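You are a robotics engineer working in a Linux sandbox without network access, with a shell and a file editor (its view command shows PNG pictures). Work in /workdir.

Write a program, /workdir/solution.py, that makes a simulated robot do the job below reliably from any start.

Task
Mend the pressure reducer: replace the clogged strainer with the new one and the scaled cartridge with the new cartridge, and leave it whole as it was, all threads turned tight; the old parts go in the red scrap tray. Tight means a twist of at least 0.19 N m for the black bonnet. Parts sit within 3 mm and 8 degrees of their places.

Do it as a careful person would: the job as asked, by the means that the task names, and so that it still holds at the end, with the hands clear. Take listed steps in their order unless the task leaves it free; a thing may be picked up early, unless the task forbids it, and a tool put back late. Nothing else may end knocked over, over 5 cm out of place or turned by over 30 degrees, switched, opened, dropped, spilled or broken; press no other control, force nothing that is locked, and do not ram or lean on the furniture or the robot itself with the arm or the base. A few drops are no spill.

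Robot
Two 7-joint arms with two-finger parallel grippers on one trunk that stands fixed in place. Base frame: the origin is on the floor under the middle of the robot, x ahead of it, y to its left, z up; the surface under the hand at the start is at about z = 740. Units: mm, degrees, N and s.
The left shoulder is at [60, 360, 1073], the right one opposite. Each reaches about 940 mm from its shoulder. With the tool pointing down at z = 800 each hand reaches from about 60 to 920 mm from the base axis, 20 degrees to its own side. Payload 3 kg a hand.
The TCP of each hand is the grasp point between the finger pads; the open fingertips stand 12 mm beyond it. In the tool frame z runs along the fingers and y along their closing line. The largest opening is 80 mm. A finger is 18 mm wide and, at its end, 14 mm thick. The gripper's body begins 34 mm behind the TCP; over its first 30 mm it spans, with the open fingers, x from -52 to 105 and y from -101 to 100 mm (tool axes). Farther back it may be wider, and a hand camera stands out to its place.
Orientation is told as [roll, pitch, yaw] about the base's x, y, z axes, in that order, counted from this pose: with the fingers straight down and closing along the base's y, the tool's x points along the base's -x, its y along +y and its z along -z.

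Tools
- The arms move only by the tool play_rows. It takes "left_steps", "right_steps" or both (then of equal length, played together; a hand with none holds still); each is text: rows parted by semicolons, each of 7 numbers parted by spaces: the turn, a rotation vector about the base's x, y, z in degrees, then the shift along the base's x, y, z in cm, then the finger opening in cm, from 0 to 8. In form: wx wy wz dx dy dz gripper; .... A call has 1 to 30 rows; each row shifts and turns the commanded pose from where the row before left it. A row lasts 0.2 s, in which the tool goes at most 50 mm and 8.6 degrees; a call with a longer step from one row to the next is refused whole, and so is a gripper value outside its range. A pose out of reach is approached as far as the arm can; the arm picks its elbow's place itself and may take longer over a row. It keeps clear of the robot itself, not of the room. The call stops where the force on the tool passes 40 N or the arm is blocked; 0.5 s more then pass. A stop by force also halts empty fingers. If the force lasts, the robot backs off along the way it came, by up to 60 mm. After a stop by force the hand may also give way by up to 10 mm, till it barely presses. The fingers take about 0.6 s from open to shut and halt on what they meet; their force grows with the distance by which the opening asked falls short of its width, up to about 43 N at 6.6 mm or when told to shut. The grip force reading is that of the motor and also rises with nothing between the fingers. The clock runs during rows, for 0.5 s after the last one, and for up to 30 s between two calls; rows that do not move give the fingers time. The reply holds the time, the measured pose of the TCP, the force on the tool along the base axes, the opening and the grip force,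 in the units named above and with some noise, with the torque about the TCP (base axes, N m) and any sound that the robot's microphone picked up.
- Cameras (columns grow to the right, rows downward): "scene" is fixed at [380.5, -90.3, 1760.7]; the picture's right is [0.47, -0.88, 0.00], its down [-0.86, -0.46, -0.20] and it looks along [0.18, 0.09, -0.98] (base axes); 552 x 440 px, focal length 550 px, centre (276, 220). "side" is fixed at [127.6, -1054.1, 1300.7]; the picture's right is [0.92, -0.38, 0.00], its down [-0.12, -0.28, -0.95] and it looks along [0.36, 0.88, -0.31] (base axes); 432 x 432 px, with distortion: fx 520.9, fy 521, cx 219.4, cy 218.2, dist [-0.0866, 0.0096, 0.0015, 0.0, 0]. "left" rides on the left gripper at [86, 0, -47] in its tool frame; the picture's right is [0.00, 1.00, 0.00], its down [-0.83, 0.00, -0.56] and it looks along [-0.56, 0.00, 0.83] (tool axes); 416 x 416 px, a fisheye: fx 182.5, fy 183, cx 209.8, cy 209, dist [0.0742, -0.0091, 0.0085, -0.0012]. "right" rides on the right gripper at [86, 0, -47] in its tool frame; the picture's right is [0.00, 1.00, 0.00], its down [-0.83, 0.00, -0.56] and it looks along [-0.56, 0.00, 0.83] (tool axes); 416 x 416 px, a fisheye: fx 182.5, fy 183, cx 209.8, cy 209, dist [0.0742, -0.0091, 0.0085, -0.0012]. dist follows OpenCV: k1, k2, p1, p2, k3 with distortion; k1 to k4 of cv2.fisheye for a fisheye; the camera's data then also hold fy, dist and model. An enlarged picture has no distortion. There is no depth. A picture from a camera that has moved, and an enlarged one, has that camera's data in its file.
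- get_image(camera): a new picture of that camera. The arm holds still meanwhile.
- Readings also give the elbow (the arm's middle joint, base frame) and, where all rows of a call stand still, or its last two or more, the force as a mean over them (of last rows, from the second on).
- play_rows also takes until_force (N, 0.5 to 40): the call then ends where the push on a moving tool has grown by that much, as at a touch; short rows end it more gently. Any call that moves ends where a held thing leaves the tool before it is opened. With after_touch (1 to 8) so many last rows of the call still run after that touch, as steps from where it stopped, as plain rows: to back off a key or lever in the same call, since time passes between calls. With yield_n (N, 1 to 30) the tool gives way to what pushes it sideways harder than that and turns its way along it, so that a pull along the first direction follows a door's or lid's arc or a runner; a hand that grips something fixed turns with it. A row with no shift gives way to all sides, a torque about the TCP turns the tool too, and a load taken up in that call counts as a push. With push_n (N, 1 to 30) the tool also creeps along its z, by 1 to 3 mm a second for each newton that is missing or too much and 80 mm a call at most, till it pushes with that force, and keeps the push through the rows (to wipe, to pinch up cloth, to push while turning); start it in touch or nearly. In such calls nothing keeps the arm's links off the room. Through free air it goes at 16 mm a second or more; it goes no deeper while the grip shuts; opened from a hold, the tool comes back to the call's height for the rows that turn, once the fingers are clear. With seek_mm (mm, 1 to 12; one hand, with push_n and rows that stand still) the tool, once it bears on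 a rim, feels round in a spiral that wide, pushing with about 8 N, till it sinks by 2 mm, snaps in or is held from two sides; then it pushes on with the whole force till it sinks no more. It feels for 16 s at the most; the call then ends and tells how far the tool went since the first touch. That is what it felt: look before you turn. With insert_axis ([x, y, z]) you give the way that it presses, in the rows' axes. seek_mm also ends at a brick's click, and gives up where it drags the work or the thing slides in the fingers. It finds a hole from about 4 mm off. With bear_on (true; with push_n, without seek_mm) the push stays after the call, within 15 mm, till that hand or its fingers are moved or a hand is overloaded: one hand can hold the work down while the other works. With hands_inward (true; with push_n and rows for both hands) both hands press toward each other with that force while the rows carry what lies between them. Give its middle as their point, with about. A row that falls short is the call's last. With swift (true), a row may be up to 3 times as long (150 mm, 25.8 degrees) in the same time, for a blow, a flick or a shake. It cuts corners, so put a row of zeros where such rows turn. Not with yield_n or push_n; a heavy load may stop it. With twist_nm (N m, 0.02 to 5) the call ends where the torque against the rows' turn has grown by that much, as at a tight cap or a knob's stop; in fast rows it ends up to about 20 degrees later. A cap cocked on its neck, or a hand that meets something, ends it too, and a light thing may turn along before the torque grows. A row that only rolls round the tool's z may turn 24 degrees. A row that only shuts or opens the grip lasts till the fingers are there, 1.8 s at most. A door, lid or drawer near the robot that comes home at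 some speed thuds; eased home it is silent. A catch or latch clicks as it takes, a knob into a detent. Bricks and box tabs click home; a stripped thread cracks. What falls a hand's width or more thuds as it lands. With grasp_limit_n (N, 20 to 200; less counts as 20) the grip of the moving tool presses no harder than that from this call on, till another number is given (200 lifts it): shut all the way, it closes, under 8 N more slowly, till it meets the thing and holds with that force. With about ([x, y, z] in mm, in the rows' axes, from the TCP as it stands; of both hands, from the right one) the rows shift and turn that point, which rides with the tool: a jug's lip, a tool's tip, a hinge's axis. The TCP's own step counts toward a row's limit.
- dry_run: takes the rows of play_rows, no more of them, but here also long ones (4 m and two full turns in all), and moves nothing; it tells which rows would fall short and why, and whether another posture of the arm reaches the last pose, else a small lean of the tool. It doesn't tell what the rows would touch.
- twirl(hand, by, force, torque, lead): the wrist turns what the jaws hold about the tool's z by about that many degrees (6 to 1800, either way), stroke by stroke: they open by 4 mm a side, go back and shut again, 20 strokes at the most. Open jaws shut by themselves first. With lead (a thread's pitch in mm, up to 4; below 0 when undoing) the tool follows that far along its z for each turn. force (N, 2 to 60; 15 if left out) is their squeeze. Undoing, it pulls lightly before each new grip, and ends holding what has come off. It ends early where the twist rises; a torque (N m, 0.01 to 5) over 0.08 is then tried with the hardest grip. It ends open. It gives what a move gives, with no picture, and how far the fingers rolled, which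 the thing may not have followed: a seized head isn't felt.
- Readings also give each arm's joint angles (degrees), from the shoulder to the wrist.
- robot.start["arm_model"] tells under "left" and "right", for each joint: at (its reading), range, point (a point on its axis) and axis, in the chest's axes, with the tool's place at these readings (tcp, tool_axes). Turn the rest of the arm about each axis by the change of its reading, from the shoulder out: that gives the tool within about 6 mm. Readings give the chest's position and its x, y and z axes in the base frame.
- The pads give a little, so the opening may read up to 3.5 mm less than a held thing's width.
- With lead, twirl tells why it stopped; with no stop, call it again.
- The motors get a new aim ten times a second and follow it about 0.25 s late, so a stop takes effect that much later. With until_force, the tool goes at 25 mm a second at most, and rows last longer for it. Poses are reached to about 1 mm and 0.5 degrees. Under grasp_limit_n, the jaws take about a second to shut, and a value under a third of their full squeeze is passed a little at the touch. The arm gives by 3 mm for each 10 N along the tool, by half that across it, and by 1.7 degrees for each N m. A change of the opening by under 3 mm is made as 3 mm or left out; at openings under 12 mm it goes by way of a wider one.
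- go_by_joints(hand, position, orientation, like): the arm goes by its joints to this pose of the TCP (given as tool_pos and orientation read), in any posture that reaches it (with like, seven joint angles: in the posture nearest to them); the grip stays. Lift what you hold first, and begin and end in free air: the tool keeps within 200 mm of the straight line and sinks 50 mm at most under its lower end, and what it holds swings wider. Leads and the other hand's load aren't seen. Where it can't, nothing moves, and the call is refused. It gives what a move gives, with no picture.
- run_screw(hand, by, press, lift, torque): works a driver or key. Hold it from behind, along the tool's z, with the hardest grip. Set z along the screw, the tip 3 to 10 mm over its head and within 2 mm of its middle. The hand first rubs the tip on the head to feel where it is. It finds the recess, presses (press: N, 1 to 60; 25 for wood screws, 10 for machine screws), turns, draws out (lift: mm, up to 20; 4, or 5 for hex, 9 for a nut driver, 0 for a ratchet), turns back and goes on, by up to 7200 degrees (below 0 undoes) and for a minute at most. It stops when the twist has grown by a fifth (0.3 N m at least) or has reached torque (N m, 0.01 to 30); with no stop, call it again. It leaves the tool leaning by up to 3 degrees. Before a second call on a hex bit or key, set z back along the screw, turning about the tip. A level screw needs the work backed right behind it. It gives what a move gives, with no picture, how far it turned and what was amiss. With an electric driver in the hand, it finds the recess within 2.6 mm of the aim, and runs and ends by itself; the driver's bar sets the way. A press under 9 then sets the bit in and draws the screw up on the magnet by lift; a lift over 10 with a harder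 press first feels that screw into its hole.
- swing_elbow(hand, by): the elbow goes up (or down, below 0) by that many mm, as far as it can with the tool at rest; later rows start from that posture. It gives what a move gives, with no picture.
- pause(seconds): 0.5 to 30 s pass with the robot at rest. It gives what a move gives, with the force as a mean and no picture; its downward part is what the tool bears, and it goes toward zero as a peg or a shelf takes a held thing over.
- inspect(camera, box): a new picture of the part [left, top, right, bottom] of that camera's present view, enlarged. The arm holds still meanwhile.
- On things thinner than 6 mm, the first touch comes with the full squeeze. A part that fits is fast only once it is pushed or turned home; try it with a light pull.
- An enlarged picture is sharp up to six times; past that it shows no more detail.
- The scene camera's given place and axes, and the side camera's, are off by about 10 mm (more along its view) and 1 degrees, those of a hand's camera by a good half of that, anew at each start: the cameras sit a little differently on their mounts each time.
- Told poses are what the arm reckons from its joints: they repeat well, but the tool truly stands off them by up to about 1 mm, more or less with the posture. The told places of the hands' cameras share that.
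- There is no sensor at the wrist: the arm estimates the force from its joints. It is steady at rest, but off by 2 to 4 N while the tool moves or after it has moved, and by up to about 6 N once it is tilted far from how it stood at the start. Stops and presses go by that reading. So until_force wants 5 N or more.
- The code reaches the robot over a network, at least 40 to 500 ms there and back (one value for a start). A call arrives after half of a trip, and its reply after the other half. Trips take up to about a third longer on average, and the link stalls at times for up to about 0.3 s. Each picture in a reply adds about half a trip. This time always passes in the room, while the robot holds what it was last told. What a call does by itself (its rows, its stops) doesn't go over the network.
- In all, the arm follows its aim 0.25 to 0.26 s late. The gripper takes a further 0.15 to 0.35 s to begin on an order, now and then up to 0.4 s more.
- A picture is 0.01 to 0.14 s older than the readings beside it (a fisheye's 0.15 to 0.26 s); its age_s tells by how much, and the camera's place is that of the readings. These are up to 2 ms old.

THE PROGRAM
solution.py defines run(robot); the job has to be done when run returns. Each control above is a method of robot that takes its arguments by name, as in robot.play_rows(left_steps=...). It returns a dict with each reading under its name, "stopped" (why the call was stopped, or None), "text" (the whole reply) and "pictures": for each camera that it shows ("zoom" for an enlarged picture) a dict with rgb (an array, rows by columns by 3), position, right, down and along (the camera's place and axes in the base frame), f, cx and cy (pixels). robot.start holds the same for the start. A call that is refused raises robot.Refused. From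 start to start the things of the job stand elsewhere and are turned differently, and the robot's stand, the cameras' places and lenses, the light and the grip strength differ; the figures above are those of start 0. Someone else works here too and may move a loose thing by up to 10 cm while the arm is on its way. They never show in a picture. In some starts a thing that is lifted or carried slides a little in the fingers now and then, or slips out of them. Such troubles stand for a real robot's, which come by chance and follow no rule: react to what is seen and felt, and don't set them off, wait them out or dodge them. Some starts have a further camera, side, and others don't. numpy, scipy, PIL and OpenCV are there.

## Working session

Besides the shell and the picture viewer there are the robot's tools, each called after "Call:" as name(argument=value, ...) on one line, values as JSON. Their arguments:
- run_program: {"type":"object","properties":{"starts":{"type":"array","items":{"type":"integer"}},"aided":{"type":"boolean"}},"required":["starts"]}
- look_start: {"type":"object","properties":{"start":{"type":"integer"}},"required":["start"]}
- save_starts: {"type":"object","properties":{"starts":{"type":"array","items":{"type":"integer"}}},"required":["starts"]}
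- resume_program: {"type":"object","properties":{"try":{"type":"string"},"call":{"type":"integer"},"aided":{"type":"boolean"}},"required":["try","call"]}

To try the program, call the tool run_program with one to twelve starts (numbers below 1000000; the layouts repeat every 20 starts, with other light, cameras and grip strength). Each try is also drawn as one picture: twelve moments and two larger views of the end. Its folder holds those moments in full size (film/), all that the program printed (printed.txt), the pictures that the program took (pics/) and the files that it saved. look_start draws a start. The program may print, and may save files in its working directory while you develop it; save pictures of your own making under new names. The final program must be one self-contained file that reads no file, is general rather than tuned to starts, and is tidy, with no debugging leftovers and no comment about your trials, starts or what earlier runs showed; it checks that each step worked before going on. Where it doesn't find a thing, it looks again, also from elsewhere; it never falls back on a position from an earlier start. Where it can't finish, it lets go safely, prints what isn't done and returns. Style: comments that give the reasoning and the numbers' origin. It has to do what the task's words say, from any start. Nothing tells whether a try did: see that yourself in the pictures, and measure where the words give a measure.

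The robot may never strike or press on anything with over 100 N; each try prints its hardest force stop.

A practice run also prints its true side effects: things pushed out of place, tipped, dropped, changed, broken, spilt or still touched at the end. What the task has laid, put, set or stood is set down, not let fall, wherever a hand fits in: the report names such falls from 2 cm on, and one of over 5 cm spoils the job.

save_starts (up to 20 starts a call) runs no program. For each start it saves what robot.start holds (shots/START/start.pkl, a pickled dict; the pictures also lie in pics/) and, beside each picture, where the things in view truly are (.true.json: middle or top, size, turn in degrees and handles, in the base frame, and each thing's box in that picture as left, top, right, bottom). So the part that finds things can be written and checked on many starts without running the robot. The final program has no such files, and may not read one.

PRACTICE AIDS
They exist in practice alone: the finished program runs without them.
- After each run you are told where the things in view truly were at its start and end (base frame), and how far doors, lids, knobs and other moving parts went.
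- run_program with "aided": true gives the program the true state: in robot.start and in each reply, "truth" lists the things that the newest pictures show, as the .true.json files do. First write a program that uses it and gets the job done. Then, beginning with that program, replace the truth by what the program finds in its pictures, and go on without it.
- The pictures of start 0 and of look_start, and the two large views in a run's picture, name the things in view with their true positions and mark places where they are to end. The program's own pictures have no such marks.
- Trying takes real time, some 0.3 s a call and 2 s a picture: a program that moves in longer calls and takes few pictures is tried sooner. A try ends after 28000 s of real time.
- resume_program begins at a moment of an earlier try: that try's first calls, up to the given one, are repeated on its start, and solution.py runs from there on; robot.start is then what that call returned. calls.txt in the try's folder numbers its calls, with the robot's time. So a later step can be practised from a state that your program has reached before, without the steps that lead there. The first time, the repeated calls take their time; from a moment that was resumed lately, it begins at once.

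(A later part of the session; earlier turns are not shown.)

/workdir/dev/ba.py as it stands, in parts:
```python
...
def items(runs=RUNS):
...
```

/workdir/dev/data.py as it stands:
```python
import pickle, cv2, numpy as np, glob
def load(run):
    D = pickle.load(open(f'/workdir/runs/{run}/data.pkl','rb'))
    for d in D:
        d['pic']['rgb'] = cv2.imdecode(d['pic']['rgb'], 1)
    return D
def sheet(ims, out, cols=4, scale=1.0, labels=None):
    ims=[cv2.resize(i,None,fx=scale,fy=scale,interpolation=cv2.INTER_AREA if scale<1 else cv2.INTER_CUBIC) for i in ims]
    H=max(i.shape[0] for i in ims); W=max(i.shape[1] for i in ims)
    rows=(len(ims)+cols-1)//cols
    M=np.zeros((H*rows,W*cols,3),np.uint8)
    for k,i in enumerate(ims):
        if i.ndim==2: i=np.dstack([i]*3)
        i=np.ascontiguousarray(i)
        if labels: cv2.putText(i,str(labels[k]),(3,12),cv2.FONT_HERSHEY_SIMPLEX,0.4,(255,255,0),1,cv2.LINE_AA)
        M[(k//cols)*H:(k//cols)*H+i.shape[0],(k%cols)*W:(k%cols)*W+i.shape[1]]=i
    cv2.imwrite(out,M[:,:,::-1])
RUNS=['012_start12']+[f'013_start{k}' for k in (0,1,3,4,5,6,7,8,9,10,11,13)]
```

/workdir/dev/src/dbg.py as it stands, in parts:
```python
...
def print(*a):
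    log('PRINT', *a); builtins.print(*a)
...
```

View /tmp/a.png

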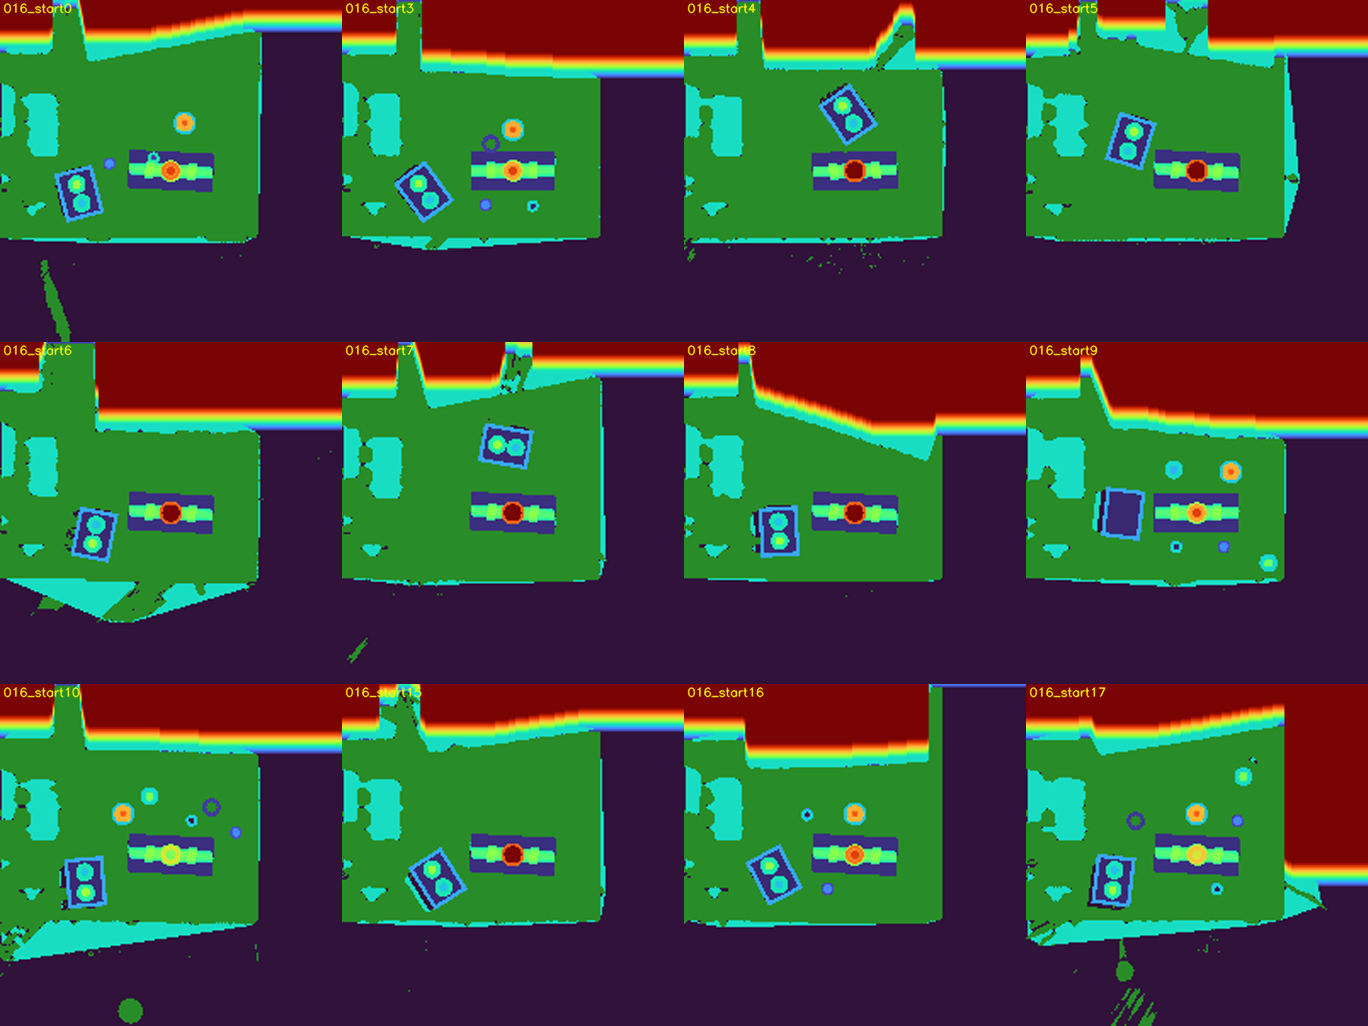

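```bash
cd /workdir/dev; export OMP_NUM_THREADS=1 OPENBLAS_NUM_THREADS=1; cat > moves.py <<'E'
import sys,pickle,numpy as np
TN = {'bonnet': 'black bonnet', 'spring': 'red valve spring', 'spring plate': 'brass spring plate', 'slip ring': 'yellow slip ring',
      'old cartridge': 'scaled cartridge', 'old strainer': 'clogged strainer', 'new strainer': 'new strainer', 'new cartridge': 'new cartridge'}
for r in sys.argv[1:]:
    D=pickle.load(open(f'/workdir/runs/{r}/data.pkl','rb'))
    print('==',r)
    for k in range(1,len(D)):
        a,b=D[k-1],D[k]
        for n,t in b['truth'].items():
            if n in a['truth'] and 'centre' in t and TN.get(b['held'])!=n:
                d=np.array(t['centre'])-a['truth'][n]['centre']
                if np.linalg.norm(d)>8: print('  #%d t=%.0f'%(k,b['t']),b['tag'],'|',n,a['truth'][n]['centre'],'->',t['centre'],'tilt',t.get('tilt'),'heldbefore',a['held'])
E
python moves.py 015_start{2,14} 016_start{0,3,4,5,6,7,8,9,10,15,16,17}; python - <<'E'
from data import *
for r in ['016_start10','016_start6','016_start4']:
    D=load(r); print(r,[(k,d['tag']) for k,d in enumerate(D) if d['fits'] and d['fits'][0][0]=='spring'])
E
```

```text
== 015_start2
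  #2 t=8  | long cut tube [592.0, 260.0, 754.0] -> [640.0, 260.0, 754.0] tilt 90 heldbefore None
  #3 t=11  | bright copper tee [457.0, 634.0, 749.0] -> [447.0, 286.0, 749.0] tilt 90 heldbefore None
  #3 t=11  | long cut tube [640.0, 260.0, 754.0] -> [688.0, 260.0, 754.0] tilt 90 heldbefore None
  #4 t=14  | bright copper tee [447.0, 286.0, 749.0] -> [457.0, 634.0, 749.0] tilt 90 heldbefore None
  #4 t=14  | long cut tube [688.0, 260.0, 754.0] -> [640.0, 260.0, 754.0] tilt 90 heldbefore None
  #5 t=17  | bright copper tee [457.0, 634.0, 749.0] -> [447.0, 286.0, 749.0] tilt 90 heldbefore None
  #5 t=17  | long cut tube [640.0, 260.0, 754.0] -> [688.0, 260.0, 754.0] tilt 90 heldbefore None
  #11 t=34  | bright copper tee [447.0, 286.0, 749.0] -> [457.0, 634.0, 749.0] tilt 90 heldbefore None
  #11 t=34  | long cut tube [688.0, 260.0, 754.0] -> [640.0, 260.0, 754.0] tilt 90 heldbefore None
  #12 t=37  | long cut tube [640.0, 260.0, 754.0] -> [688.0, 260.0, 754.0] tilt 90 heldbefore None
  #18 t=42 pick bonnet | bright copper tee [457.0, 634.0, 749.0] -> [447.0, 286.0, 749.0] tilt 90 heldbefore None
  #21 t=136 park bonnet | bright end cap [452.0, 395.0, 747.0] -> [444.0, 450.0, 747.0] tilt 0 heldbefore bonnet
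  #27 t=163 park spring plate | bright end cap [444.0, 450.0, 747.0] -> [452.0, 395.0, 747.0] tilt 0 heldbefore None
  #28 t=163 lower spring plate | bright end cap [452.0, 395.0, 747.0] -> [444.0, 450.0, 747.0] tilt 0 heldbefore spring plate
  #31 t=175 pick spring | bright end cap [444.0, 450.0, 747.0] -> [452.0, 395.0, 747.0] tilt 0 heldbefore None
  #33 t=190 park spring | long cut tube [688.0, 260.0, 754.0] -> [592.0, 260.0, 754.0] tilt 90 heldbefore None
  #37 t=201 pick slip ring | long cut tube [592.0, 260.0, 754.0] -> [688.0, 260.0, 754.0] tilt 90 heldbefore None
  #37 t=201 pick slip ring | bright end cap [452.0, 395.0, 747.0] -> [450.0, 505.0, 747.0] tilt 0 heldbefore None
  #40 t=217 lower slip ring | bright end cap [450.0, 505.0, 747.0] -> [452.0, 395.0, 747.0] tilt 0 heldbefore slip ring
  #42 t=224 release slip ring | brass spring plate [583.0, 110.0, 751.0] -> [579.0, 164.0, 751.0] tilt 0 heldbefore slip ring
  #43 t=229 pick old cartridge | bright end cap [452.0, 395.0, 747.0] -> [450.0, 505.0, 747.0] tilt 0 heldbefore None
  #43 t=229 pick old cartridge | brass spring plate [579.0, 164.0, 751.0] -> [578.0, 178.0, 751.0] tilt 0 heldbefore None
  #49 t=252 find_tray old cartridge | bright end cap [450.0, 505.0, 747.0] -> [452.0, 395.0, 747.0] tilt 0 heldbefore None
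  #51 t=256 lower old cartridge | bright end cap [452.0, 395.0, 747.0] -> [444.0, 450.0, 747.0] tilt 0 heldbefore old cartridge
  #56 t=282 find_tray old strainer | bright end cap [444.0, 450.0, 747.0] -> [452.0, 395.0, 747.0] tilt 0 heldbefore None
  #68 t=327 pick new cartridge | long cut tube [688.0, 260.0, 754.0] -> [592.0, 260.0, 754.0] tilt 90 heldbefore None
  #70 t=339 install new cartridge | long cut tube [592.0, 260.0, 754.0] -> [688.0, 260.0, 754.0] tilt 90 heldbefore None
  #74 t=359 pick slip ring | bright end cap [452.0, 395.0, 747.0] -> [444.0, 450.0, 747.0] tilt 0 heldbefore None
  #80 t=387 pick spring | long cut tube [688.0, 260.0, 754.0] -> [592.0, 260.0, 754.0] tilt 90 heldbefore None
  #80 t=387 pick spring | bright end cap [444.0, 450.0, 747.0] -> [452.0, 395.0, 747.0] tilt 0 heldbefore None
  #82 t=400 install spring | long cut tube [592.0, 260.0, 754.0] -> [688.0, 260.0, 754.0] tilt 90 heldbefore None
  #82 t=400 install spring | bright end cap [452.0, 395.0, 747.0] -> [444.0, 450.0, 747.0] tilt 0 heldbefore None
  #86 t=414 pick spring plate | bright end cap [444.0, 450.0, 747.0] -> [452.0, 395.0, 747.0] tilt 0 heldbefore None
  #87 t=414 pick spring plate | bright end cap [452.0, 395.0, 747.0] -> [444.0, 450.0, 747.0] tilt 0 heldbefore None
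  #88 t=428 install spring plate | bright end cap [444.0, 450.0, 747.0] -> [450.0, 505.0, 747.0] tilt 0 heldbefore None
  #89 t=428 lower spring plate | bright end cap [450.0, 505.0, 747.0] -> [444.0, 450.0, 747.0] tilt 0 heldbefore spring plate
  #98 t=473 pick bonnet | bright end cap [444.0, 450.0, 747.0] -> [452.0, 395.0, 747.0] tilt 0 heldbefore None
  #100 t=576 tighten bonnet | bright end cap [452.0, 395.0, 747.0] -> [450.0, 505.0, 747.0] tilt 0 heldbefore None
  #101 t=580 release bonnet | bright end cap [450.0, 505.0, 747.0] -> [452.0, 395.0, 747.0] tilt 0 heldbefore bonnet
== 015_start14
  #2 t=8  | long cut tube [638.0, 260.0, 754.0] -> [542.0, 260.0, 754.0] tilt 90 heldbefore None
  #3 t=11  | long cut tube [542.0, 260.0, 754.0] -> [590.0, 260.0, 754.0] tilt 90 heldbefore None
  #3 t=11  | bright copper tee [407.0, 634.0, 749.0] -> [397.0, 286.0, 749.0] tilt 90 heldbefore None
  #4 t=14  | bright copper tee [397.0, 286.0, 749.0] -> [407.0, 634.0, 749.0] tilt 90 heldbefore None
  #5 t=18  | long cut tube [590.0, 260.0, 754.0] -> [638.0, 260.0, 754.0] tilt 90 heldbefore None
  #5 t=18  | bright copper tee [407.0, 634.0, 749.0] -> [397.0, 286.0, 749.0] tilt 90 heldbefore None
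  #11 t=36  | long cut tube [638.0, 260.0, 754.0] -> [590.0, 260.0, 754.0] tilt 90 heldbefore None
  #11 t=36  | bright copper tee [397.0, 286.0, 749.0] -> [407.0, 634.0, 749.0] tilt 90 heldbefore None
  #12 t=38  | long cut tube [590.0, 260.0, 754.0] -> [638.0, 260.0, 754.0] tilt 90 heldbefore None
  #20 t=47 pick bonnet | bright copper tee [407.0, 634.0, 749.0] -> [397.0, 286.0, 749.0] tilt 90 heldbefore None
  #27 t=159 pick spring plate | bright end cap [402.0, 395.0, 747.0] -> [400.0, 505.0, 747.0] tilt 0 heldbefore None
  #29 t=176 park spring plate | bright end cap [400.0, 505.0, 747.0] -> [402.0, 395.0, 747.0] tilt 0 heldbefore None
  #30 t=176 lower spring plate | bright end cap [402.0, 395.0, 747.0] -> [394.0, 450.0, 747.0] tilt 0 heldbefore spring plate
  #33 t=188 pick spring | bright end cap [394.0, 450.0, 747.0] -> [402.0, 395.0, 747.0] tilt 0 heldbefore None
  #35 t=203 park spring | long cut tube [638.0, 260.0, 754.0] -> [590.0, 260.0, 754.0] tilt 90 heldbefore None
  #35 t=203 park spring | bright end cap [402.0, 395.0, 747.0] -> [400.0, 505.0, 747.0] tilt 0 heldbefore None
  #36 t=203 lower spring | bright end cap [400.0, 505.0, 747.0] -> [402.0, 395.0, 747.0] tilt 0 heldbefore spring
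  #39 t=214 pick slip ring | long cut tube [590.0, 260.0, 754.0] -> [638.0, 260.0, 754.0] tilt 90 heldbefore None
  #39 t=214 pick slip ring | bright end cap [402.0, 395.0, 747.0] -> [394.0, 450.0, 747.0] tilt 0 heldbefore None
  #41 t=231 park slip ring | long cut tube [638.0, 260.0, 754.0] -> [542.0, 260.0, 754.0] tilt 90 heldbefore None
  #41 t=231 park slip ring | bright end cap [394.0, 450.0, 747.0] -> [402.0, 395.0, 747.0] tilt 0 heldbefore None
  #45 t=244 pick old cartridge | long cut tube [542.0, 260.0, 754.0] -> [638.0, 260.0, 754.0] tilt 90 heldbefore None
  #45 t=244 pick old cartridge | bright end cap [402.0, 395.0, 747.0] -> [394.0, 450.0, 747.0] tilt 0 heldbefore None
  #47 t=258 find_tray old cartridge | bright end cap [394.0, 450.0, 747.0] -> [402.0, 395.0, 747.0] tilt 0 heldbefore None
  #54 t=290 find_tray old strainer | bright end cap [402.0, 395.0, 747.0] -> [394.0, 450.0, 747.0] tilt 0 heldbefore None
  #59 t=307 pick new strainer | long cut tube [638.0, 260.0, 754.0] -> [542.0, 260.0, 754.0] tilt 90 heldbefore None
  #60 t=307 pick new strainer | bright end cap [394.0, 450.0, 747.0] -> [402.0, 395.0, 747.0] tilt 0 heldbefore None
  #61 t=320 install new strainer | long cut tube [542.0, 260.0, 754.0] -> [638.0, 260.0, 754.0] tilt 90 heldbefore None
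  #61 t=320 install new strainer | bright end cap [402.0, 395.0, 747.0] -> [394.0, 450.0, 747.0] tilt 0 heldbefore None
  #65 t=337 pick new cartridge | bright end cap [394.0, 450.0, 747.0] -> [402.0, 395.0, 747.0] tilt 0 heldbefore None
  #67 t=350 install new cartridge | bright end cap [402.0, 395.0, 747.0] -> [400.0, 505.0, 747.0] tilt 0 heldbefore None
  #71 t=367 pick slip ring | long cut tube [638.0, 260.0, 754.0] -> [542.0, 260.0, 754.0] tilt 90 heldbefore None
  #71 t=367 pick slip ring | bright end cap [400.0, 505.0, 747.0] -> [402.0, 395.0, 747.0] tilt 0 heldbefore None
  #73 t=382 install slip ring | long cut tube [542.0, 260.0, 754.0] -> [638.0, 260.0, 754.0] tilt 90 heldbefore None
  #73 t=382 install slip ring | bright end cap [402.0, 395.0, 747.0] -> [394.0, 450.0, 747.0] tilt 0 heldbefore None
  #77 t=396 pick spring | long cut tube [638.0, 260.0, 754.0] -> [590.0, 260.0, 754.0] tilt 90 heldbefore None
  #79 t=408 install spring | long cut tube [590.0, 260.0, 754.0] -> [638.0, 260.0, 754.0] tilt 90 heldbefore None
  #81 t=415 lower spring | bright end cap [394.0, 450.0, 747.0] -> [400.0, 505.0, 747.0] tilt 0 heldbefore spring
  #82 t=419 release spring | bright end cap [400.0, 505.0, 747.0] -> [394.0, 450.0, 747.0] tilt 0 heldbefore spring
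  #130 t=656 install bonnet | bright end cap [394.0, 450.0, 747.0] -> [400.0, 505.0, 747.0] tilt 0 heldbefore None
  #136 t=699 pick bonnet | bright end cap [400.0, 505.0, 747.0] -> [394.0, 450.0, 747.0] tilt 0 heldbefore None
== 016_start0
  #2 t=9  | long cut tube [592.0, 260.0, 754.0] -> [640.0, 260.0, 754.0] tilt 90 heldbefore None
  #3 t=12  | long cut tube [640.0, 260.0, 754.0] -> [688.0, 260.0, 754.0] tilt 90 heldbefore None
  #3 t=12  | bright copper tee [457.0, 634.0, 749.0] -> [447.0, 286.0, 749.0] tilt 90 heldbefore None
  #4 t=16  | long cut tube [688.0, 260.0, 754.0] -> [640.0, 260.0, 754.0] tilt 90 heldbefore None
  #4 t=16  | bright copper tee [447.0, 286.0, 749.0] -> [457.0, 634.0, 749.0] tilt 90 heldbefore None
  #5 t=19  | long cut tube [640.0, 260.0, 754.0] -> [688.0, 260.0, 754.0] tilt 90 heldbefore None
  #5 t=19  | bright copper tee [457.0, 634.0, 749.0] -> [447.0, 286.0, 749.0] tilt 90 heldbefore None
  #11 t=39  | long cut tube [688.0, 260.0, 754.0] -> [640.0, 260.0, 754.0] tilt 90 heldbefore None
  #11 t=39  | bright copper tee [447.0, 286.0, 749.0] -> [457.0, 634.0, 749.0] tilt 90 heldbefore None
  #12 t=42  | long cut tube [640.0, 260.0, 754.0] -> [688.0, 260.0, 754.0] tilt 90 heldbefore None
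  #18 t=50 pick bonnet | bright copper tee [457.0, 634.0, 749.0] -> [447.0, 286.0, 749.0] tilt 90 heldbefore None
  #21 t=142 park bonnet | long cut tube [688.0, 260.0, 754.0] -> [592.0, 260.0, 754.0] tilt 90 heldbefore bonnet
  #25 t=156 pick spring plate | long cut tube [592.0, 260.0, 754.0] -> [688.0, 260.0, 754.0] tilt 90 heldbefore None
  #28 t=172 lower spring plate | bright end cap [452.0, 395.0, 747.0] -> [444.0, 450.0, 747.0] tilt 0 heldbefore spring plate
  #31 t=186 pick spring | bright end cap [444.0, 450.0, 747.0] -> [452.0, 395.0, 747.0] tilt 0 heldbefore None
  #37 t=215 pick slip ring | bright end cap [452.0, 395.0, 747.0] -> [450.0, 505.0, 747.0] tilt 0 heldbefore None
  #39 t=232 park slip ring | long cut tube [688.0, 260.0, 754.0] -> [592.0, 260.0, 754.0] tilt 90 heldbefore None
  #40 t=232 lower slip ring | bright end cap [450.0, 505.0, 747.0] -> [452.0, 395.0, 747.0] tilt 0 heldbefore slip ring
  #50 t=275 pick old cartridge | long cut tube [592.0, 260.0, 754.0] -> [688.0, 260.0, 754.0] tilt 90 heldbefore None
  #50 t=275 pick old cartridge | bright end cap [452.0, 395.0, 747.0] -> [450.0, 505.0, 747.0] tilt 0 heldbefore None
  #52 t=291 find_tray old cartridge | bright end cap [450.0, 505.0, 747.0] -> [452.0, 395.0, 747.0] tilt 0 heldbefore None
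  #59 t=326 find_tray old strainer | bright end cap [452.0, 395.0, 747.0] -> [444.0, 450.0, 747.0] tilt 0 heldbefore None
  #61 t=331 lower old strainer | bright end cap [444.0, 450.0, 747.0] -> [452.0, 395.0, 747.0] tilt 0 heldbefore old strainer
  #62 t=336 lower old strainer | bright end cap [452.0, 395.0, 747.0] -> [444.0, 450.0, 747.0] tilt 0 heldbefore old strainer
  #63 t=339 release old strainer | bright end cap [444.0, 450.0, 747.0] -> [452.0, 395.0, 747.0] tilt 0 heldbefore old strainer
  #64 t=346 pick new strainer | long cut tube [688.0, 260.0, 754.0] -> [640.0, 260.0, 754.0] tilt 90 heldbefore None
  #66 t=361 install new strainer | long cut tube [640.0, 260.0, 754.0] -> [688.0, 260.0, 754.0] tilt 90 heldbefore None
  #80 t=428 pick slip ring | long cut tube [688.0, 260.0, 754.0] -> [592.0, 260.0, 754.0] tilt 90 heldbefore None
  #82 t=443 install slip ring | long cut tube [592.0, 260.0, 754.0] -> [688.0, 260.0, 754.0] tilt 90 heldbefore None
  #88 t=478 find spring | red valve spring [614.0, 77.0, 760.0] -> [565.0, 6.0, 766.0] tilt 0 heldbefore None
  #92 t=484 find spring | long cut tube [688.0, 260.0, 754.0] -> [592.0, 260.0, 754.0] tilt 90 heldbefore None
  #92 t=484 find spring | bright end cap [452.0, 395.0, 747.0] -> [450.0, 505.0, 747.0] tilt 0 heldbefore None
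== 016_start3
  #2 t=7  | long cut tube [592.0, 260.0, 754.0] -> [640.0, 260.0, 754.0] tilt 90 heldbefore None
  #3 t=10  | long cut tube [640.0, 260.0, 754.0] -> [688.0, 260.0, 754.0] tilt 90 heldbefore None
  #3 t=10  | bright copper tee [457.0, 634.0, 749.0] -> [447.0, 286.0, 749.0] tilt 90 heldbefore None
  #4 t=12  | long cut tube [688.0, 260.0, 754.0] -> [640.0, 260.0, 754.0] tilt 90 heldbefore None
  #4 t=12  | bright copper tee [447.0, 286.0, 749.0] -> [457.0, 634.0, 749.0] tilt 90 heldbefore None
  #5 t=15  | long cut tube [640.0, 260.0, 754.0] -> [688.0, 260.0, 754.0] tilt 90 heldbefore None
  #5 t=15  | bright copper tee [457.0, 634.0, 749.0] -> [447.0, 286.0, 749.0] tilt 90 heldbefore None
  #11 t=31  | long cut tube [688.0, 260.0, 754.0] -> [640.0, 260.0, 754.0] tilt 90 heldbefore None
  #11 t=31  | bright copper tee [447.0, 286.0, 749.0] -> [457.0, 634.0, 749.0] tilt 90 heldbefore None
  #12 t=32  | long cut tube [640.0, 260.0, 754.0] -> [688.0, 260.0, 754.0] tilt 90 heldbefore None
  #18 t=37 pick bonnet | bright copper tee [457.0, 634.0, 749.0] -> [447.0, 286.0, 749.0] tilt 90 heldbefore None
  #21 t=115 park bonnet | bright end cap [452.0, 395.0, 747.0] -> [444.0, 450.0, 747.0] tilt 0 heldbefore bonnet
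  #27 t=140 park spring plate | bright end cap [444.0, 450.0, 747.0] -> [452.0, 395.0, 747.0] tilt 0 heldbefore None
  #28 t=140 lower spring plate | bright end cap [452.0, 395.0, 747.0] -> [450.0, 505.0, 747.0] tilt 0 heldbefore spring plate
  #31 t=150 pick spring | bright end cap [450.0, 505.0, 747.0] -> [452.0, 395.0, 747.0] tilt 0 heldbefore None
  #33 t=163 park spring | long cut tube [688.0, 260.0, 754.0] -> [640.0, 260.0, 754.0] tilt 90 heldbefore None
  #33 t=163 park spring | bright end cap [452.0, 395.0, 747.0] -> [444.0, 450.0, 747.0] tilt 0 heldbefore None
  #34 t=163 lower spring | long cut tube [640.0, 260.0, 754.0] -> [688.0, 260.0, 754.0] tilt 90 heldbefore spring
  #34 t=163 lower spring | bright end cap [444.0, 450.0, 747.0] -> [452.0, 395.0, 747.0] tilt 0 heldbefore spring
  #36 t=169 release spring | long cut tube [688.0, 260.0, 754.0] -> [640.0, 260.0, 754.0] tilt 90 heldbefore spring
  #37 t=172 pick slip ring | long cut tube [640.0, 260.0, 754.0] -> [688.0, 260.0, 754.0] tilt 90 heldbefore None
  #37 t=172 pick slip ring | bright end cap [452.0, 395.0, 747.0] -> [450.0, 505.0, 747.0] tilt 0 heldbefore None
< truncated lines 139-361 >
....0, 500.0, 747.0] -> [450.0, 555.0, 747.0] tilt 0 heldbefore spring plate
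  #43 t=184 pick spring | bright end cap [450.0, 555.0, 747.0] -> [444.0, 500.0, 747.0] tilt 0 heldbefore None
  #45 t=199 park spring | long cut tube [688.0, 310.0, 754.0] -> [592.0, 310.0, 754.0] tilt 90 heldbefore None
  #49 t=212 pick slip ring | long cut tube [592.0, 310.0, 754.0] -> [688.0, 310.0, 754.0] tilt 90 heldbefore None
  #51 t=228 park slip ring | long cut tube [688.0, 310.0, 754.0] -> [592.0, 310.0, 754.0] tilt 90 heldbefore None
  #52 t=228 lower slip ring | bright end cap [444.0, 500.0, 747.0] -> [452.0, 445.0, 747.0] tilt 0 heldbefore slip ring
  #55 t=242 pick old cartridge | long cut tube [592.0, 310.0, 754.0] -> [688.0, 310.0, 754.0] tilt 90 heldbefore None
  #55 t=242 pick old cartridge | bright end cap [452.0, 445.0, 747.0] -> [444.0, 500.0, 747.0] tilt 0 heldbefore None
  #57 t=256 find_tray old cartridge | bright end cap [444.0, 500.0, 747.0] -> [452.0, 445.0, 747.0] tilt 0 heldbefore None
  #59 t=260 lower old cartridge | bright end cap [452.0, 445.0, 747.0] -> [444.0, 500.0, 747.0] tilt 0 heldbefore old cartridge
  #62 t=273 pick old strainer | bright end cap [444.0, 500.0, 747.0] -> [452.0, 445.0, 747.0] tilt 0 heldbefore None
  #64 t=288 find_tray old strainer | bright end cap [452.0, 445.0, 747.0] -> [444.0, 500.0, 747.0] tilt 0 heldbefore None
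  #69 t=308 pick new strainer | bright end cap [444.0, 500.0, 747.0] -> [450.0, 555.0, 747.0] tilt 0 heldbefore None
  #71 t=322 install new strainer | bright end cap [450.0, 555.0, 747.0] -> [452.0, 445.0, 747.0] tilt 0 heldbefore None
  #75 t=339 pick new cartridge | long cut tube [688.0, 310.0, 754.0] -> [592.0, 310.0, 754.0] tilt 90 heldbefore None
  #75 t=339 pick new cartridge | bright end cap [452.0, 445.0, 747.0] -> [444.0, 500.0, 747.0] tilt 0 heldbefore None
  #77 t=352 install new cartridge | long cut tube [592.0, 310.0, 754.0] -> [688.0, 310.0, 754.0] tilt 90 heldbefore None
  #81 t=370 pick slip ring | long cut tube [688.0, 310.0, 754.0] -> [592.0, 310.0, 754.0] tilt 90 heldbefore None
  #81 t=370 pick slip ring | bright end cap [444.0, 500.0, 747.0] -> [452.0, 445.0, 747.0] tilt 0 heldbefore None
  #83 t=384 install slip ring | long cut tube [592.0, 310.0, 754.0] -> [688.0, 310.0, 754.0] tilt 90 heldbefore None
  #87 t=400 pick spring | long cut tube [688.0, 310.0, 754.0] -> [592.0, 310.0, 754.0] tilt 90 heldbefore None
  #89 t=413 install spring | long cut tube [592.0, 310.0, 754.0] -> [688.0, 310.0, 754.0] tilt 90 heldbefore None
  #89 t=413 install spring | bright end cap [452.0, 445.0, 747.0] -> [444.0, 500.0, 747.0] tilt 0 heldbefore None
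  #95 t=447 pick spring plate | bright end cap [444.0, 500.0, 747.0] -> [452.0, 445.0, 747.0] tilt 0 heldbefore None
  #97 t=461 install spring plate | bright end cap [452.0, 445.0, 747.0] -> [444.0, 500.0, 747.0] tilt 0 heldbefore None
  #101 t=474 pick bonnet | bright end cap [444.0, 500.0, 747.0] -> [452.0, 445.0, 747.0] tilt 0 heldbefore None
  #103 t=488 install bonnet | bright end cap [452.0, 445.0, 747.0] -> [444.0, 500.0, 747.0] tilt 0 heldbefore None
  #107 t=509 pick bonnet | bright end cap [444.0, 500.0, 747.0] -> [450.0, 555.0, 747.0] tilt 0 heldbefore None
== 016_start16
  #2 t=10  | bright copper tee [447.0, 186.0, 749.0] -> [457.0, 534.0, 749.0] tilt 90 heldbefore None
  #4 t=16  | long cut tube [688.0, 160.0, 754.0] -> [640.0, 160.0, 754.0] tilt 90 heldbefore None
  #4 t=16  | bright end cap [444.0, 350.0, 747.0] -> [452.0, 295.0, 747.0] tilt 0 heldbefore None
  #5 t=20  | long cut tube [640.0, 160.0, 754.0] -> [688.0, 160.0, 754.0] tilt 90 heldbefore None
  #5 t=20  | bright end cap [452.0, 295.0, 747.0] -> [444.0, 350.0, 747.0] tilt 0 heldbefore None
  #22 t=136 park bonnet | bright copper tee [457.0, 534.0, 749.0] -> [447.0, 186.0, 749.0] tilt 90 heldbefore bonnet
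  #25 t=145 release bonnet | bright copper tee [447.0, 186.0, 749.0] -> [457.0, 534.0, 749.0] tilt 90 heldbefore bonnet
  #26 t=149 pick spring plate | bright copper tee [457.0, 534.0, 749.0] -> [447.0, 186.0, 749.0] tilt 90 heldbefore None
  #26 t=149 pick spring plate | bright end cap [444.0, 350.0, 747.0] -> [450.0, 405.0, 747.0] tilt 0 heldbefore None
  #28 t=167 park spring plate | bright end cap [450.0, 405.0, 747.0] -> [452.0, 295.0, 747.0] tilt 0 heldbefore None
  #29 t=167 lower spring plate | bright copper tee [447.0, 186.0, 749.0] -> [457.0, 534.0, 749.0] tilt 90 heldbefore spring plate
  #32 t=180 pick spring | bright copper tee [457.0, 534.0, 749.0] -> [447.0, 186.0, 749.0] tilt 90 heldbefore None
  #32 t=180 pick spring | bright end cap [452.0, 295.0, 747.0] -> [450.0, 405.0, 747.0] tilt 0 heldbefore None
  #41 t=224 lower slip ring | bright copper tee [447.0, 186.0, 749.0] -> [457.0, 534.0, 749.0] tilt 90 heldbefore slip ring
  #44 t=236 pick old cartridge | bright copper tee [457.0, 534.0, 749.0] -> [447.0, 186.0, 749.0] tilt 90 heldbefore None
  #46 t=251 find_tray old cartridge | bright end cap [450.0, 405.0, 747.0] -> [452.0, 295.0, 747.0] tilt 0 heldbefore None
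  #58 t=301 pick new strainer | bright copper tee [447.0, 186.0, 749.0] -> [457.0, 534.0, 749.0] tilt 90 heldbefore None
  #58 t=301 pick new strainer | bright end cap [452.0, 295.0, 747.0] -> [444.0, 350.0, 747.0] tilt 0 heldbefore None
  #60 t=314 install new strainer | bright copper tee [457.0, 534.0, 749.0] -> [447.0, 186.0, 749.0] tilt 90 heldbefore None
  #64 t=331 pick new cartridge | bright copper tee [447.0, 186.0, 749.0] -> [457.0, 534.0, 749.0] tilt 90 heldbefore None
  #64 t=331 pick new cartridge | bright end cap [444.0, 350.0, 747.0] -> [450.0, 405.0, 747.0] tilt 0 heldbefore None
  #66 t=344 install new cartridge | bright copper tee [457.0, 534.0, 749.0] -> [447.0, 186.0, 749.0] tilt 90 heldbefore None
  #82 t=398 find old cartridge | long cut tube [688.0, 160.0, 754.0] -> [640.0, 160.0, 754.0] tilt 90 heldbefore None
  #82 t=398 find old cartridge | bright copper tee [447.0, 186.0, 749.0] -> [457.0, 534.0, 749.0] tilt 90 heldbefore None
  #84 t=398 find old cartridge | long cut tube [640.0, 160.0, 754.0] -> [592.0, 160.0, 754.0] tilt 90 heldbefore None
  #89 t=407 find old cartridge | bright end cap [450.0, 405.0, 747.0] -> [444.0, 350.0, 747.0] tilt 0 heldbefore None
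  #92 t=420 pick spring | long cut tube [592.0, 160.0, 754.0] -> [688.0, 160.0, 754.0] tilt 90 heldbefore None
  #92 t=420 pick spring | bright copper tee [457.0, 534.0, 749.0] -> [447.0, 186.0, 749.0] tilt 90 heldbefore None
  #98 t=429 find old cartridge | long cut tube [688.0, 160.0, 754.0] -> [640.0, 160.0, 754.0] tilt 90 heldbefore None
  #98 t=429 find old cartridge | bright copper tee [447.0, 186.0, 749.0] -> [457.0, 534.0, 749.0] tilt 90 heldbefore None
  #98 t=429 find old cartridge | bright end cap [444.0, 350.0, 747.0] -> [450.0, 405.0, 747.0] tilt 0 heldbefore None
  #101 t=432 find old cartridge | long cut tube [640.0, 160.0, 754.0] -> [592.0, 160.0, 754.0] tilt 90 heldbefore None
  #105 t=438 find old cartridge | bright end cap [450.0, 405.0, 747.0] -> [444.0, 350.0, 747.0] tilt 0 heldbefore None
  #109 t=452 pick spring | long cut tube [592.0, 160.0, 754.0] -> [688.0, 160.0, 754.0] tilt 90 heldbefore None
  #109 t=452 pick spring | bright copper tee [457.0, 534.0, 749.0] -> [447.0, 186.0, 749.0] tilt 90 heldbefore None
  #115 t=460 find old cartridge | long cut tube [688.0, 160.0, 754.0] -> [592.0, 160.0, 754.0] tilt 90 heldbefore None
  #115 t=460 find old cartridge | bright copper tee [447.0, 186.0, 749.0] -> [457.0, 534.0, 749.0] tilt 90 heldbefore None
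  #118 t=464 find old cartridge | bright end cap [444.0, 350.0, 747.0] -> [450.0, 405.0, 747.0] tilt 0 heldbefore None
  #122 t=469 find old cartridge | bright end cap [450.0, 405.0, 747.0] -> [444.0, 350.0, 747.0] tilt 0 heldbefore None
  #125 t=483 pick spring | long cut tube [592.0, 160.0, 754.0] -> [688.0, 160.0, 754.0] tilt 90 heldbefore None
  #125 t=483 pick spring | bright copper tee [457.0, 534.0, 749.0] -> [447.0, 186.0, 749.0] tilt 90 heldbefore None
  #131 t=491 find old cartridge | long cut tube [688.0, 160.0, 754.0] -> [592.0, 160.0, 754.0] tilt 90 heldbefore None
  #131 t=491 find old cartridge | bright copper tee [447.0, 186.0, 749.0] -> [457.0, 534.0, 749.0] tilt 90 heldbefore None
  #134 t=495 find old cartridge | bright end cap [444.0, 350.0, 747.0] -> [450.0, 405.0, 747.0] tilt 0 heldbefore None
  #138 t=500 find old cartridge | bright end cap [450.0, 405.0, 747.0] -> [444.0, 350.0, 747.0] tilt 0 heldbefore None
  #141 t=513 pick spring | long cut tube [592.0, 160.0, 754.0] -> [688.0, 160.0, 754.0] tilt 90 heldbefore None
  #141 t=513 pick spring | bright copper tee [457.0, 534.0, 749.0] -> [447.0, 186.0, 749.0] tilt 90 heldbefore None
  #147 t=522 find old cartridge | long cut tube [688.0, 160.0, 754.0] -> [592.0, 160.0, 754.0] tilt 90 heldbefore None
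  #147 t=522 find old cartridge | bright copper tee [447.0, 186.0, 749.0] -> [457.0, 534.0, 749.0] tilt 90 heldbefore None
  #151 t=526 find old cartridge | bright end cap [444.0, 350.0, 747.0] -> [450.0, 405.0, 747.0] tilt 0 heldbefore None
  #155 t=531 find old cartridge | bright end cap [450.0, 405.0, 747.0] -> [444.0, 350.0, 747.0] tilt 0 heldbefore None
  #159 t=546 pick spring | long cut tube [592.0, 160.0, 754.0] -> [688.0, 160.0, 754.0] tilt 90 heldbefore None
  #159 t=546 pick spring | bright copper tee [457.0, 534.0, 749.0] -> [447.0, 186.0, 749.0] tilt 90 heldbefore None
  #165 t=554 find old cartridge | long cut tube [688.0, 160.0, 754.0] -> [640.0, 160.0, 754.0] tilt 90 heldbefore None
  #165 t=554 find old cartridge | bright copper tee [447.0, 186.0, 749.0] -> [457.0, 534.0, 749.0] tilt 90 heldbefore None
  #165 t=554 find old cartridge | bright end cap [444.0, 350.0, 747.0] -> [450.0, 405.0, 747.0] tilt 0 heldbefore None
  #166 t=554 find old cartridge | long cut tube [640.0, 160.0, 754.0] -> [592.0, 160.0, 754.0] tilt 90 heldbefore None
  #172 t=563 find old cartridge | bright end cap [450.0, 405.0, 747.0] -> [444.0, 350.0, 747.0] tilt 0 heldbefore None
  #175 t=576 pick spring | long cut tube [592.0, 160.0, 754.0] -> [688.0, 160.0, 754.0] tilt 90 heldbefore None
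  #175 t=576 pick spring | bright copper tee [457.0, 534.0, 749.0] -> [447.0, 186.0, 749.0] tilt 90 heldbefore None
  #181 t=585 find old cartridge | long cut tube [688.0, 160.0, 754.0] -> [592.0, 160.0, 754.0] tilt 90 heldbefore None
  #181 t=585 find old cartridge | bright copper tee [447.0, 186.0, 749.0] -> [457.0, 534.0, 749.0] tilt 90 heldbefore None
  #184 t=589 find old cartridge | bright end cap [444.0, 350.0, 747.0] -> [450.0, 405.0, 747.0] tilt 0 heldbefore None
  #188 t=594 find old cartridge | bright end cap [450.0, 405.0, 747.0] -> [444.0, 350.0, 747.0] tilt 0 heldbefore None
  #192 t=599 find old cartridge | long cut tube [592.0, 160.0, 754.0] -> [688.0, 160.0, 754.0] tilt 90 heldbefore None
  #192 t=599 find old cartridge | bright copper tee [457.0, 534.0, 749.0] -> [447.0, 186.0, 749.0] tilt 90 heldbefore None
  #202 t=621 find old cartridge | long cut tube [688.0, 160.0, 754.0] -> [640.0, 160.0, 754.0] tilt 90 heldbefore None
  #202 t=621 find old cartridge | bright copper tee [447.0, 186.0, 749.0] -> [457.0, 534.0, 749.0] tilt 90 heldbefore None
  #202 t=621 find old cartridge | bright end cap [444.0, 350.0, 747.0] -> [450.0, 405.0, 747.0] tilt 0 heldbefore None
  #206 t=626 find old cartridge | long cut tube [640.0, 160.0, 754.0] -> [592.0, 160.0, 754.0] tilt 90 heldbefore None
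  #210 t=631 find old cartridge | bright end cap [450.0, 405.0, 747.0] -> [444.0, 350.0, 747.0] tilt 0 heldbefore None
== 016_start17
  #2 t=8  | long cut tube [592.0, 260.0, 754.0] -> [640.0, 260.0, 754.0] tilt 90 heldbefore None
  #3 t=10  | long cut tube [640.0, 260.0, 754.0] -> [688.0, 260.0, 754.0] tilt 90 heldbefore None
  #3 t=10  | bright copper tee [457.0, 634.0, 749.0] -> [447.0, 286.0, 749.0] tilt 90 heldbefore None
  #4 t=14  | long cut tube [688.0, 260.0, 754.0] -> [640.0, 260.0, 754.0] tilt 90 heldbefore None
  #4 t=14  | bright copper tee [447.0, 286.0, 749.0] -> [457.0, 634.0, 749.0] tilt 90 heldbefore None
  #5 t=16  | long cut tube [640.0, 260.0, 754.0] -> [688.0, 260.0, 754.0] tilt 90 heldbefore None
  #5 t=16  | bright copper tee [457.0, 634.0, 749.0] -> [447.0, 286.0, 749.0] tilt 90 heldbefore None
  #11 t=34  | long cut tube [688.0, 260.0, 754.0] -> [640.0, 260.0, 754.0] tilt 90 heldbefore None
  #11 t=34  | bright copper tee [447.0, 286.0, 749.0] -> [457.0, 634.0, 749.0] tilt 90 heldbefore None
  #12 t=36  | long cut tube [640.0, 260.0, 754.0] -> [688.0, 260.0, 754.0] tilt 90 heldbefore None
  #18 t=42 pick bonnet | bright copper tee [457.0, 634.0, 749.0] -> [447.0, 286.0, 749.0] tilt 90 heldbefore None
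  #21 t=135 park bonnet | bright end cap [452.0, 395.0, 747.0] -> [444.0, 450.0, 747.0] tilt 0 heldbefore bonnet
  #28 t=161 lower spring plate | bright end cap [444.0, 450.0, 747.0] -> [452.0, 395.0, 747.0] tilt 0 heldbefore spring plate
  #33 t=190 find spring | long cut tube [688.0, 260.0, 754.0] -> [640.0, 260.0, 754.0] tilt 90 heldbefore None
  #33 t=190 find spring | bright end cap [452.0, 395.0, 747.0] -> [450.0, 505.0, 747.0] tilt 0 heldbefore None
  #33 t=190 find spring | red valve spring [535.0, -34.0, 852.0] -> [454.0, -86.0, 760.0] tilt 0 heldbefore None
  #35 t=193 find spring | bright end cap [450.0, 505.0, 747.0] -> [452.0, 395.0, 747.0] tilt 0 heldbefore None
  #37 t=202 park spring | long cut tube [640.0, 260.0, 754.0] -> [688.0, 260.0, 754.0] tilt 90 heldbefore None
  #41 t=213 pick slip ring | bright end cap [452.0, 395.0, 747.0] -> [450.0, 505.0, 747.0] tilt 0 heldbefore None
  #43 t=229 park slip ring | bright end cap [450.0, 505.0, 747.0] -> [452.0, 395.0, 747.0] tilt 0 heldbefore None
  #44 t=229 lower slip ring | bright end cap [452.0, 395.0, 747.0] -> [444.0, 450.0, 747.0] tilt 0 heldbefore slip ring
  #47 t=240 pick old cartridge | bright end cap [444.0, 450.0, 747.0] -> [452.0, 395.0, 747.0] tilt 0 heldbefore None
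  #49 t=254 find_tray old cartridge | bright end cap [452.0, 395.0, 747.0] -> [444.0, 450.0, 747.0] tilt 0 heldbefore None
  #58 t=288 lower old strainer | bright end cap [444.0, 450.0, 747.0] -> [452.0, 395.0, 747.0] tilt 0 heldbefore old strainer
  #63 t=310 install new strainer | bright end cap [452.0, 395.0, 747.0] -> [444.0, 450.0, 747.0] tilt 0 heldbefore None
016_start10 [(38, 'pick spring'), (45, 'lower spring'), (46, 'lower spring'), (47, 'release spring')]
016_start6 [(33, 'pick spring'), (35, 'lower spring'), (36, 'lower spring'), (37, 'release spring'), (77, 'pick spring'), (79, 'lower spring'), (80, 'lower spring'), (81, 'release spring'), (83, 'pick spring'), (85, 'lower spring'), (86, 'lower spring'), (87, 'release spring'), (90, 'install spring plate')]
016_start4 [(32, 'pick spring'), (34, 'lower spring'), (35, 'lower spring'), (36, 'release spring'), (76, 'pick spring'), (78, 'lower spring'), (79, 'lower spring'), (80, 'release spring'), (83, 'install spring plate')]
```

```bash
cd /workdir/dev; export OMP_NUM_THREADS=1 OPENBLAS_NUM_THREADS=1; sed -i "s/if n in a\['truth'\] and 'centre' in t and/if (n in TN.values() or 'tray' in n) and n in a['truth'] and 'centre' in t and/" moves.py; python moves.py 015_start{2,14} 016_start{0,3,4,5,6,7,8,9,10,15,16,17} | cut -c1-150 | head -50; python show.py 016_start10 38,45,46,47 ; cp /tmp/a.png /tmp/b.png; python show.py 016_start6 77,79,80,81; python -c "
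import cv2,numpy as np
a=cv2.imread('/tmp/a.png');b=cv2.imread('/tmp/b.png');cv2.imwrite('/tmp/a.png',np.vstack([b,a]))"
```

```text
== 015_start2
  #42 t=224 release slip ring | brass spring plate [583.0, 110.0, 751.0] -> [579.0, 164.0, 751.0] tilt 0 heldbefore slip ring
  #43 t=229 pick old cartridge | brass spring plate [579.0, 164.0, 751.0] -> [578.0, 178.0, 751.0] tilt 0 heldbefore None
== 015_start14
== 016_start0
  #88 t=478 find spring | red valve spring [614.0, 77.0, 760.0] -> [565.0, 6.0, 766.0] tilt 0 heldbefore None
== 016_start3
  #78 t=322 pick slip ring | yellow slip ring [615.0, 110.0, 744.0] -> [605.0, 54.0, 744.0] tilt 0 heldbefore None
  #79 t=322 pick slip ring | yellow slip ring [605.0, 54.0, 744.0] -> [600.0, 26.0, 744.0] tilt 0 heldbefore None
  #80 t=322 find slip ring | yellow slip ring [600.0, 26.0, 744.0] -> [598.0, 17.0, 744.0] tilt 0 heldbefore None
== 016_start4
== 016_start5
== 016_start6
== 016_start7
== 016_start8
== 016_start9
== 016_start10
  #39 t=224 park spring | new strainer [660.0, -15.0, 759.0] -> [679.0, -35.0, 757.0] tilt 80 heldbefore None
  #39 t=224 park spring | brass spring plate [614.0, -48.0, 751.0] -> [588.0, -138.0, 751.0] tilt 0 heldbefore None
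  #53 t=291 release slip ring | new strainer [679.0, -35.0, 757.0] -> [689.0, -26.0, 757.0] tilt 80 heldbefore slip ring
== 016_start15
== 016_start16
== 016_start17
  #33 t=190 find spring | red valve spring [535.0, -34.0, 852.0] -> [454.0, -86.0, 760.0] tilt 0 heldbefore None
```

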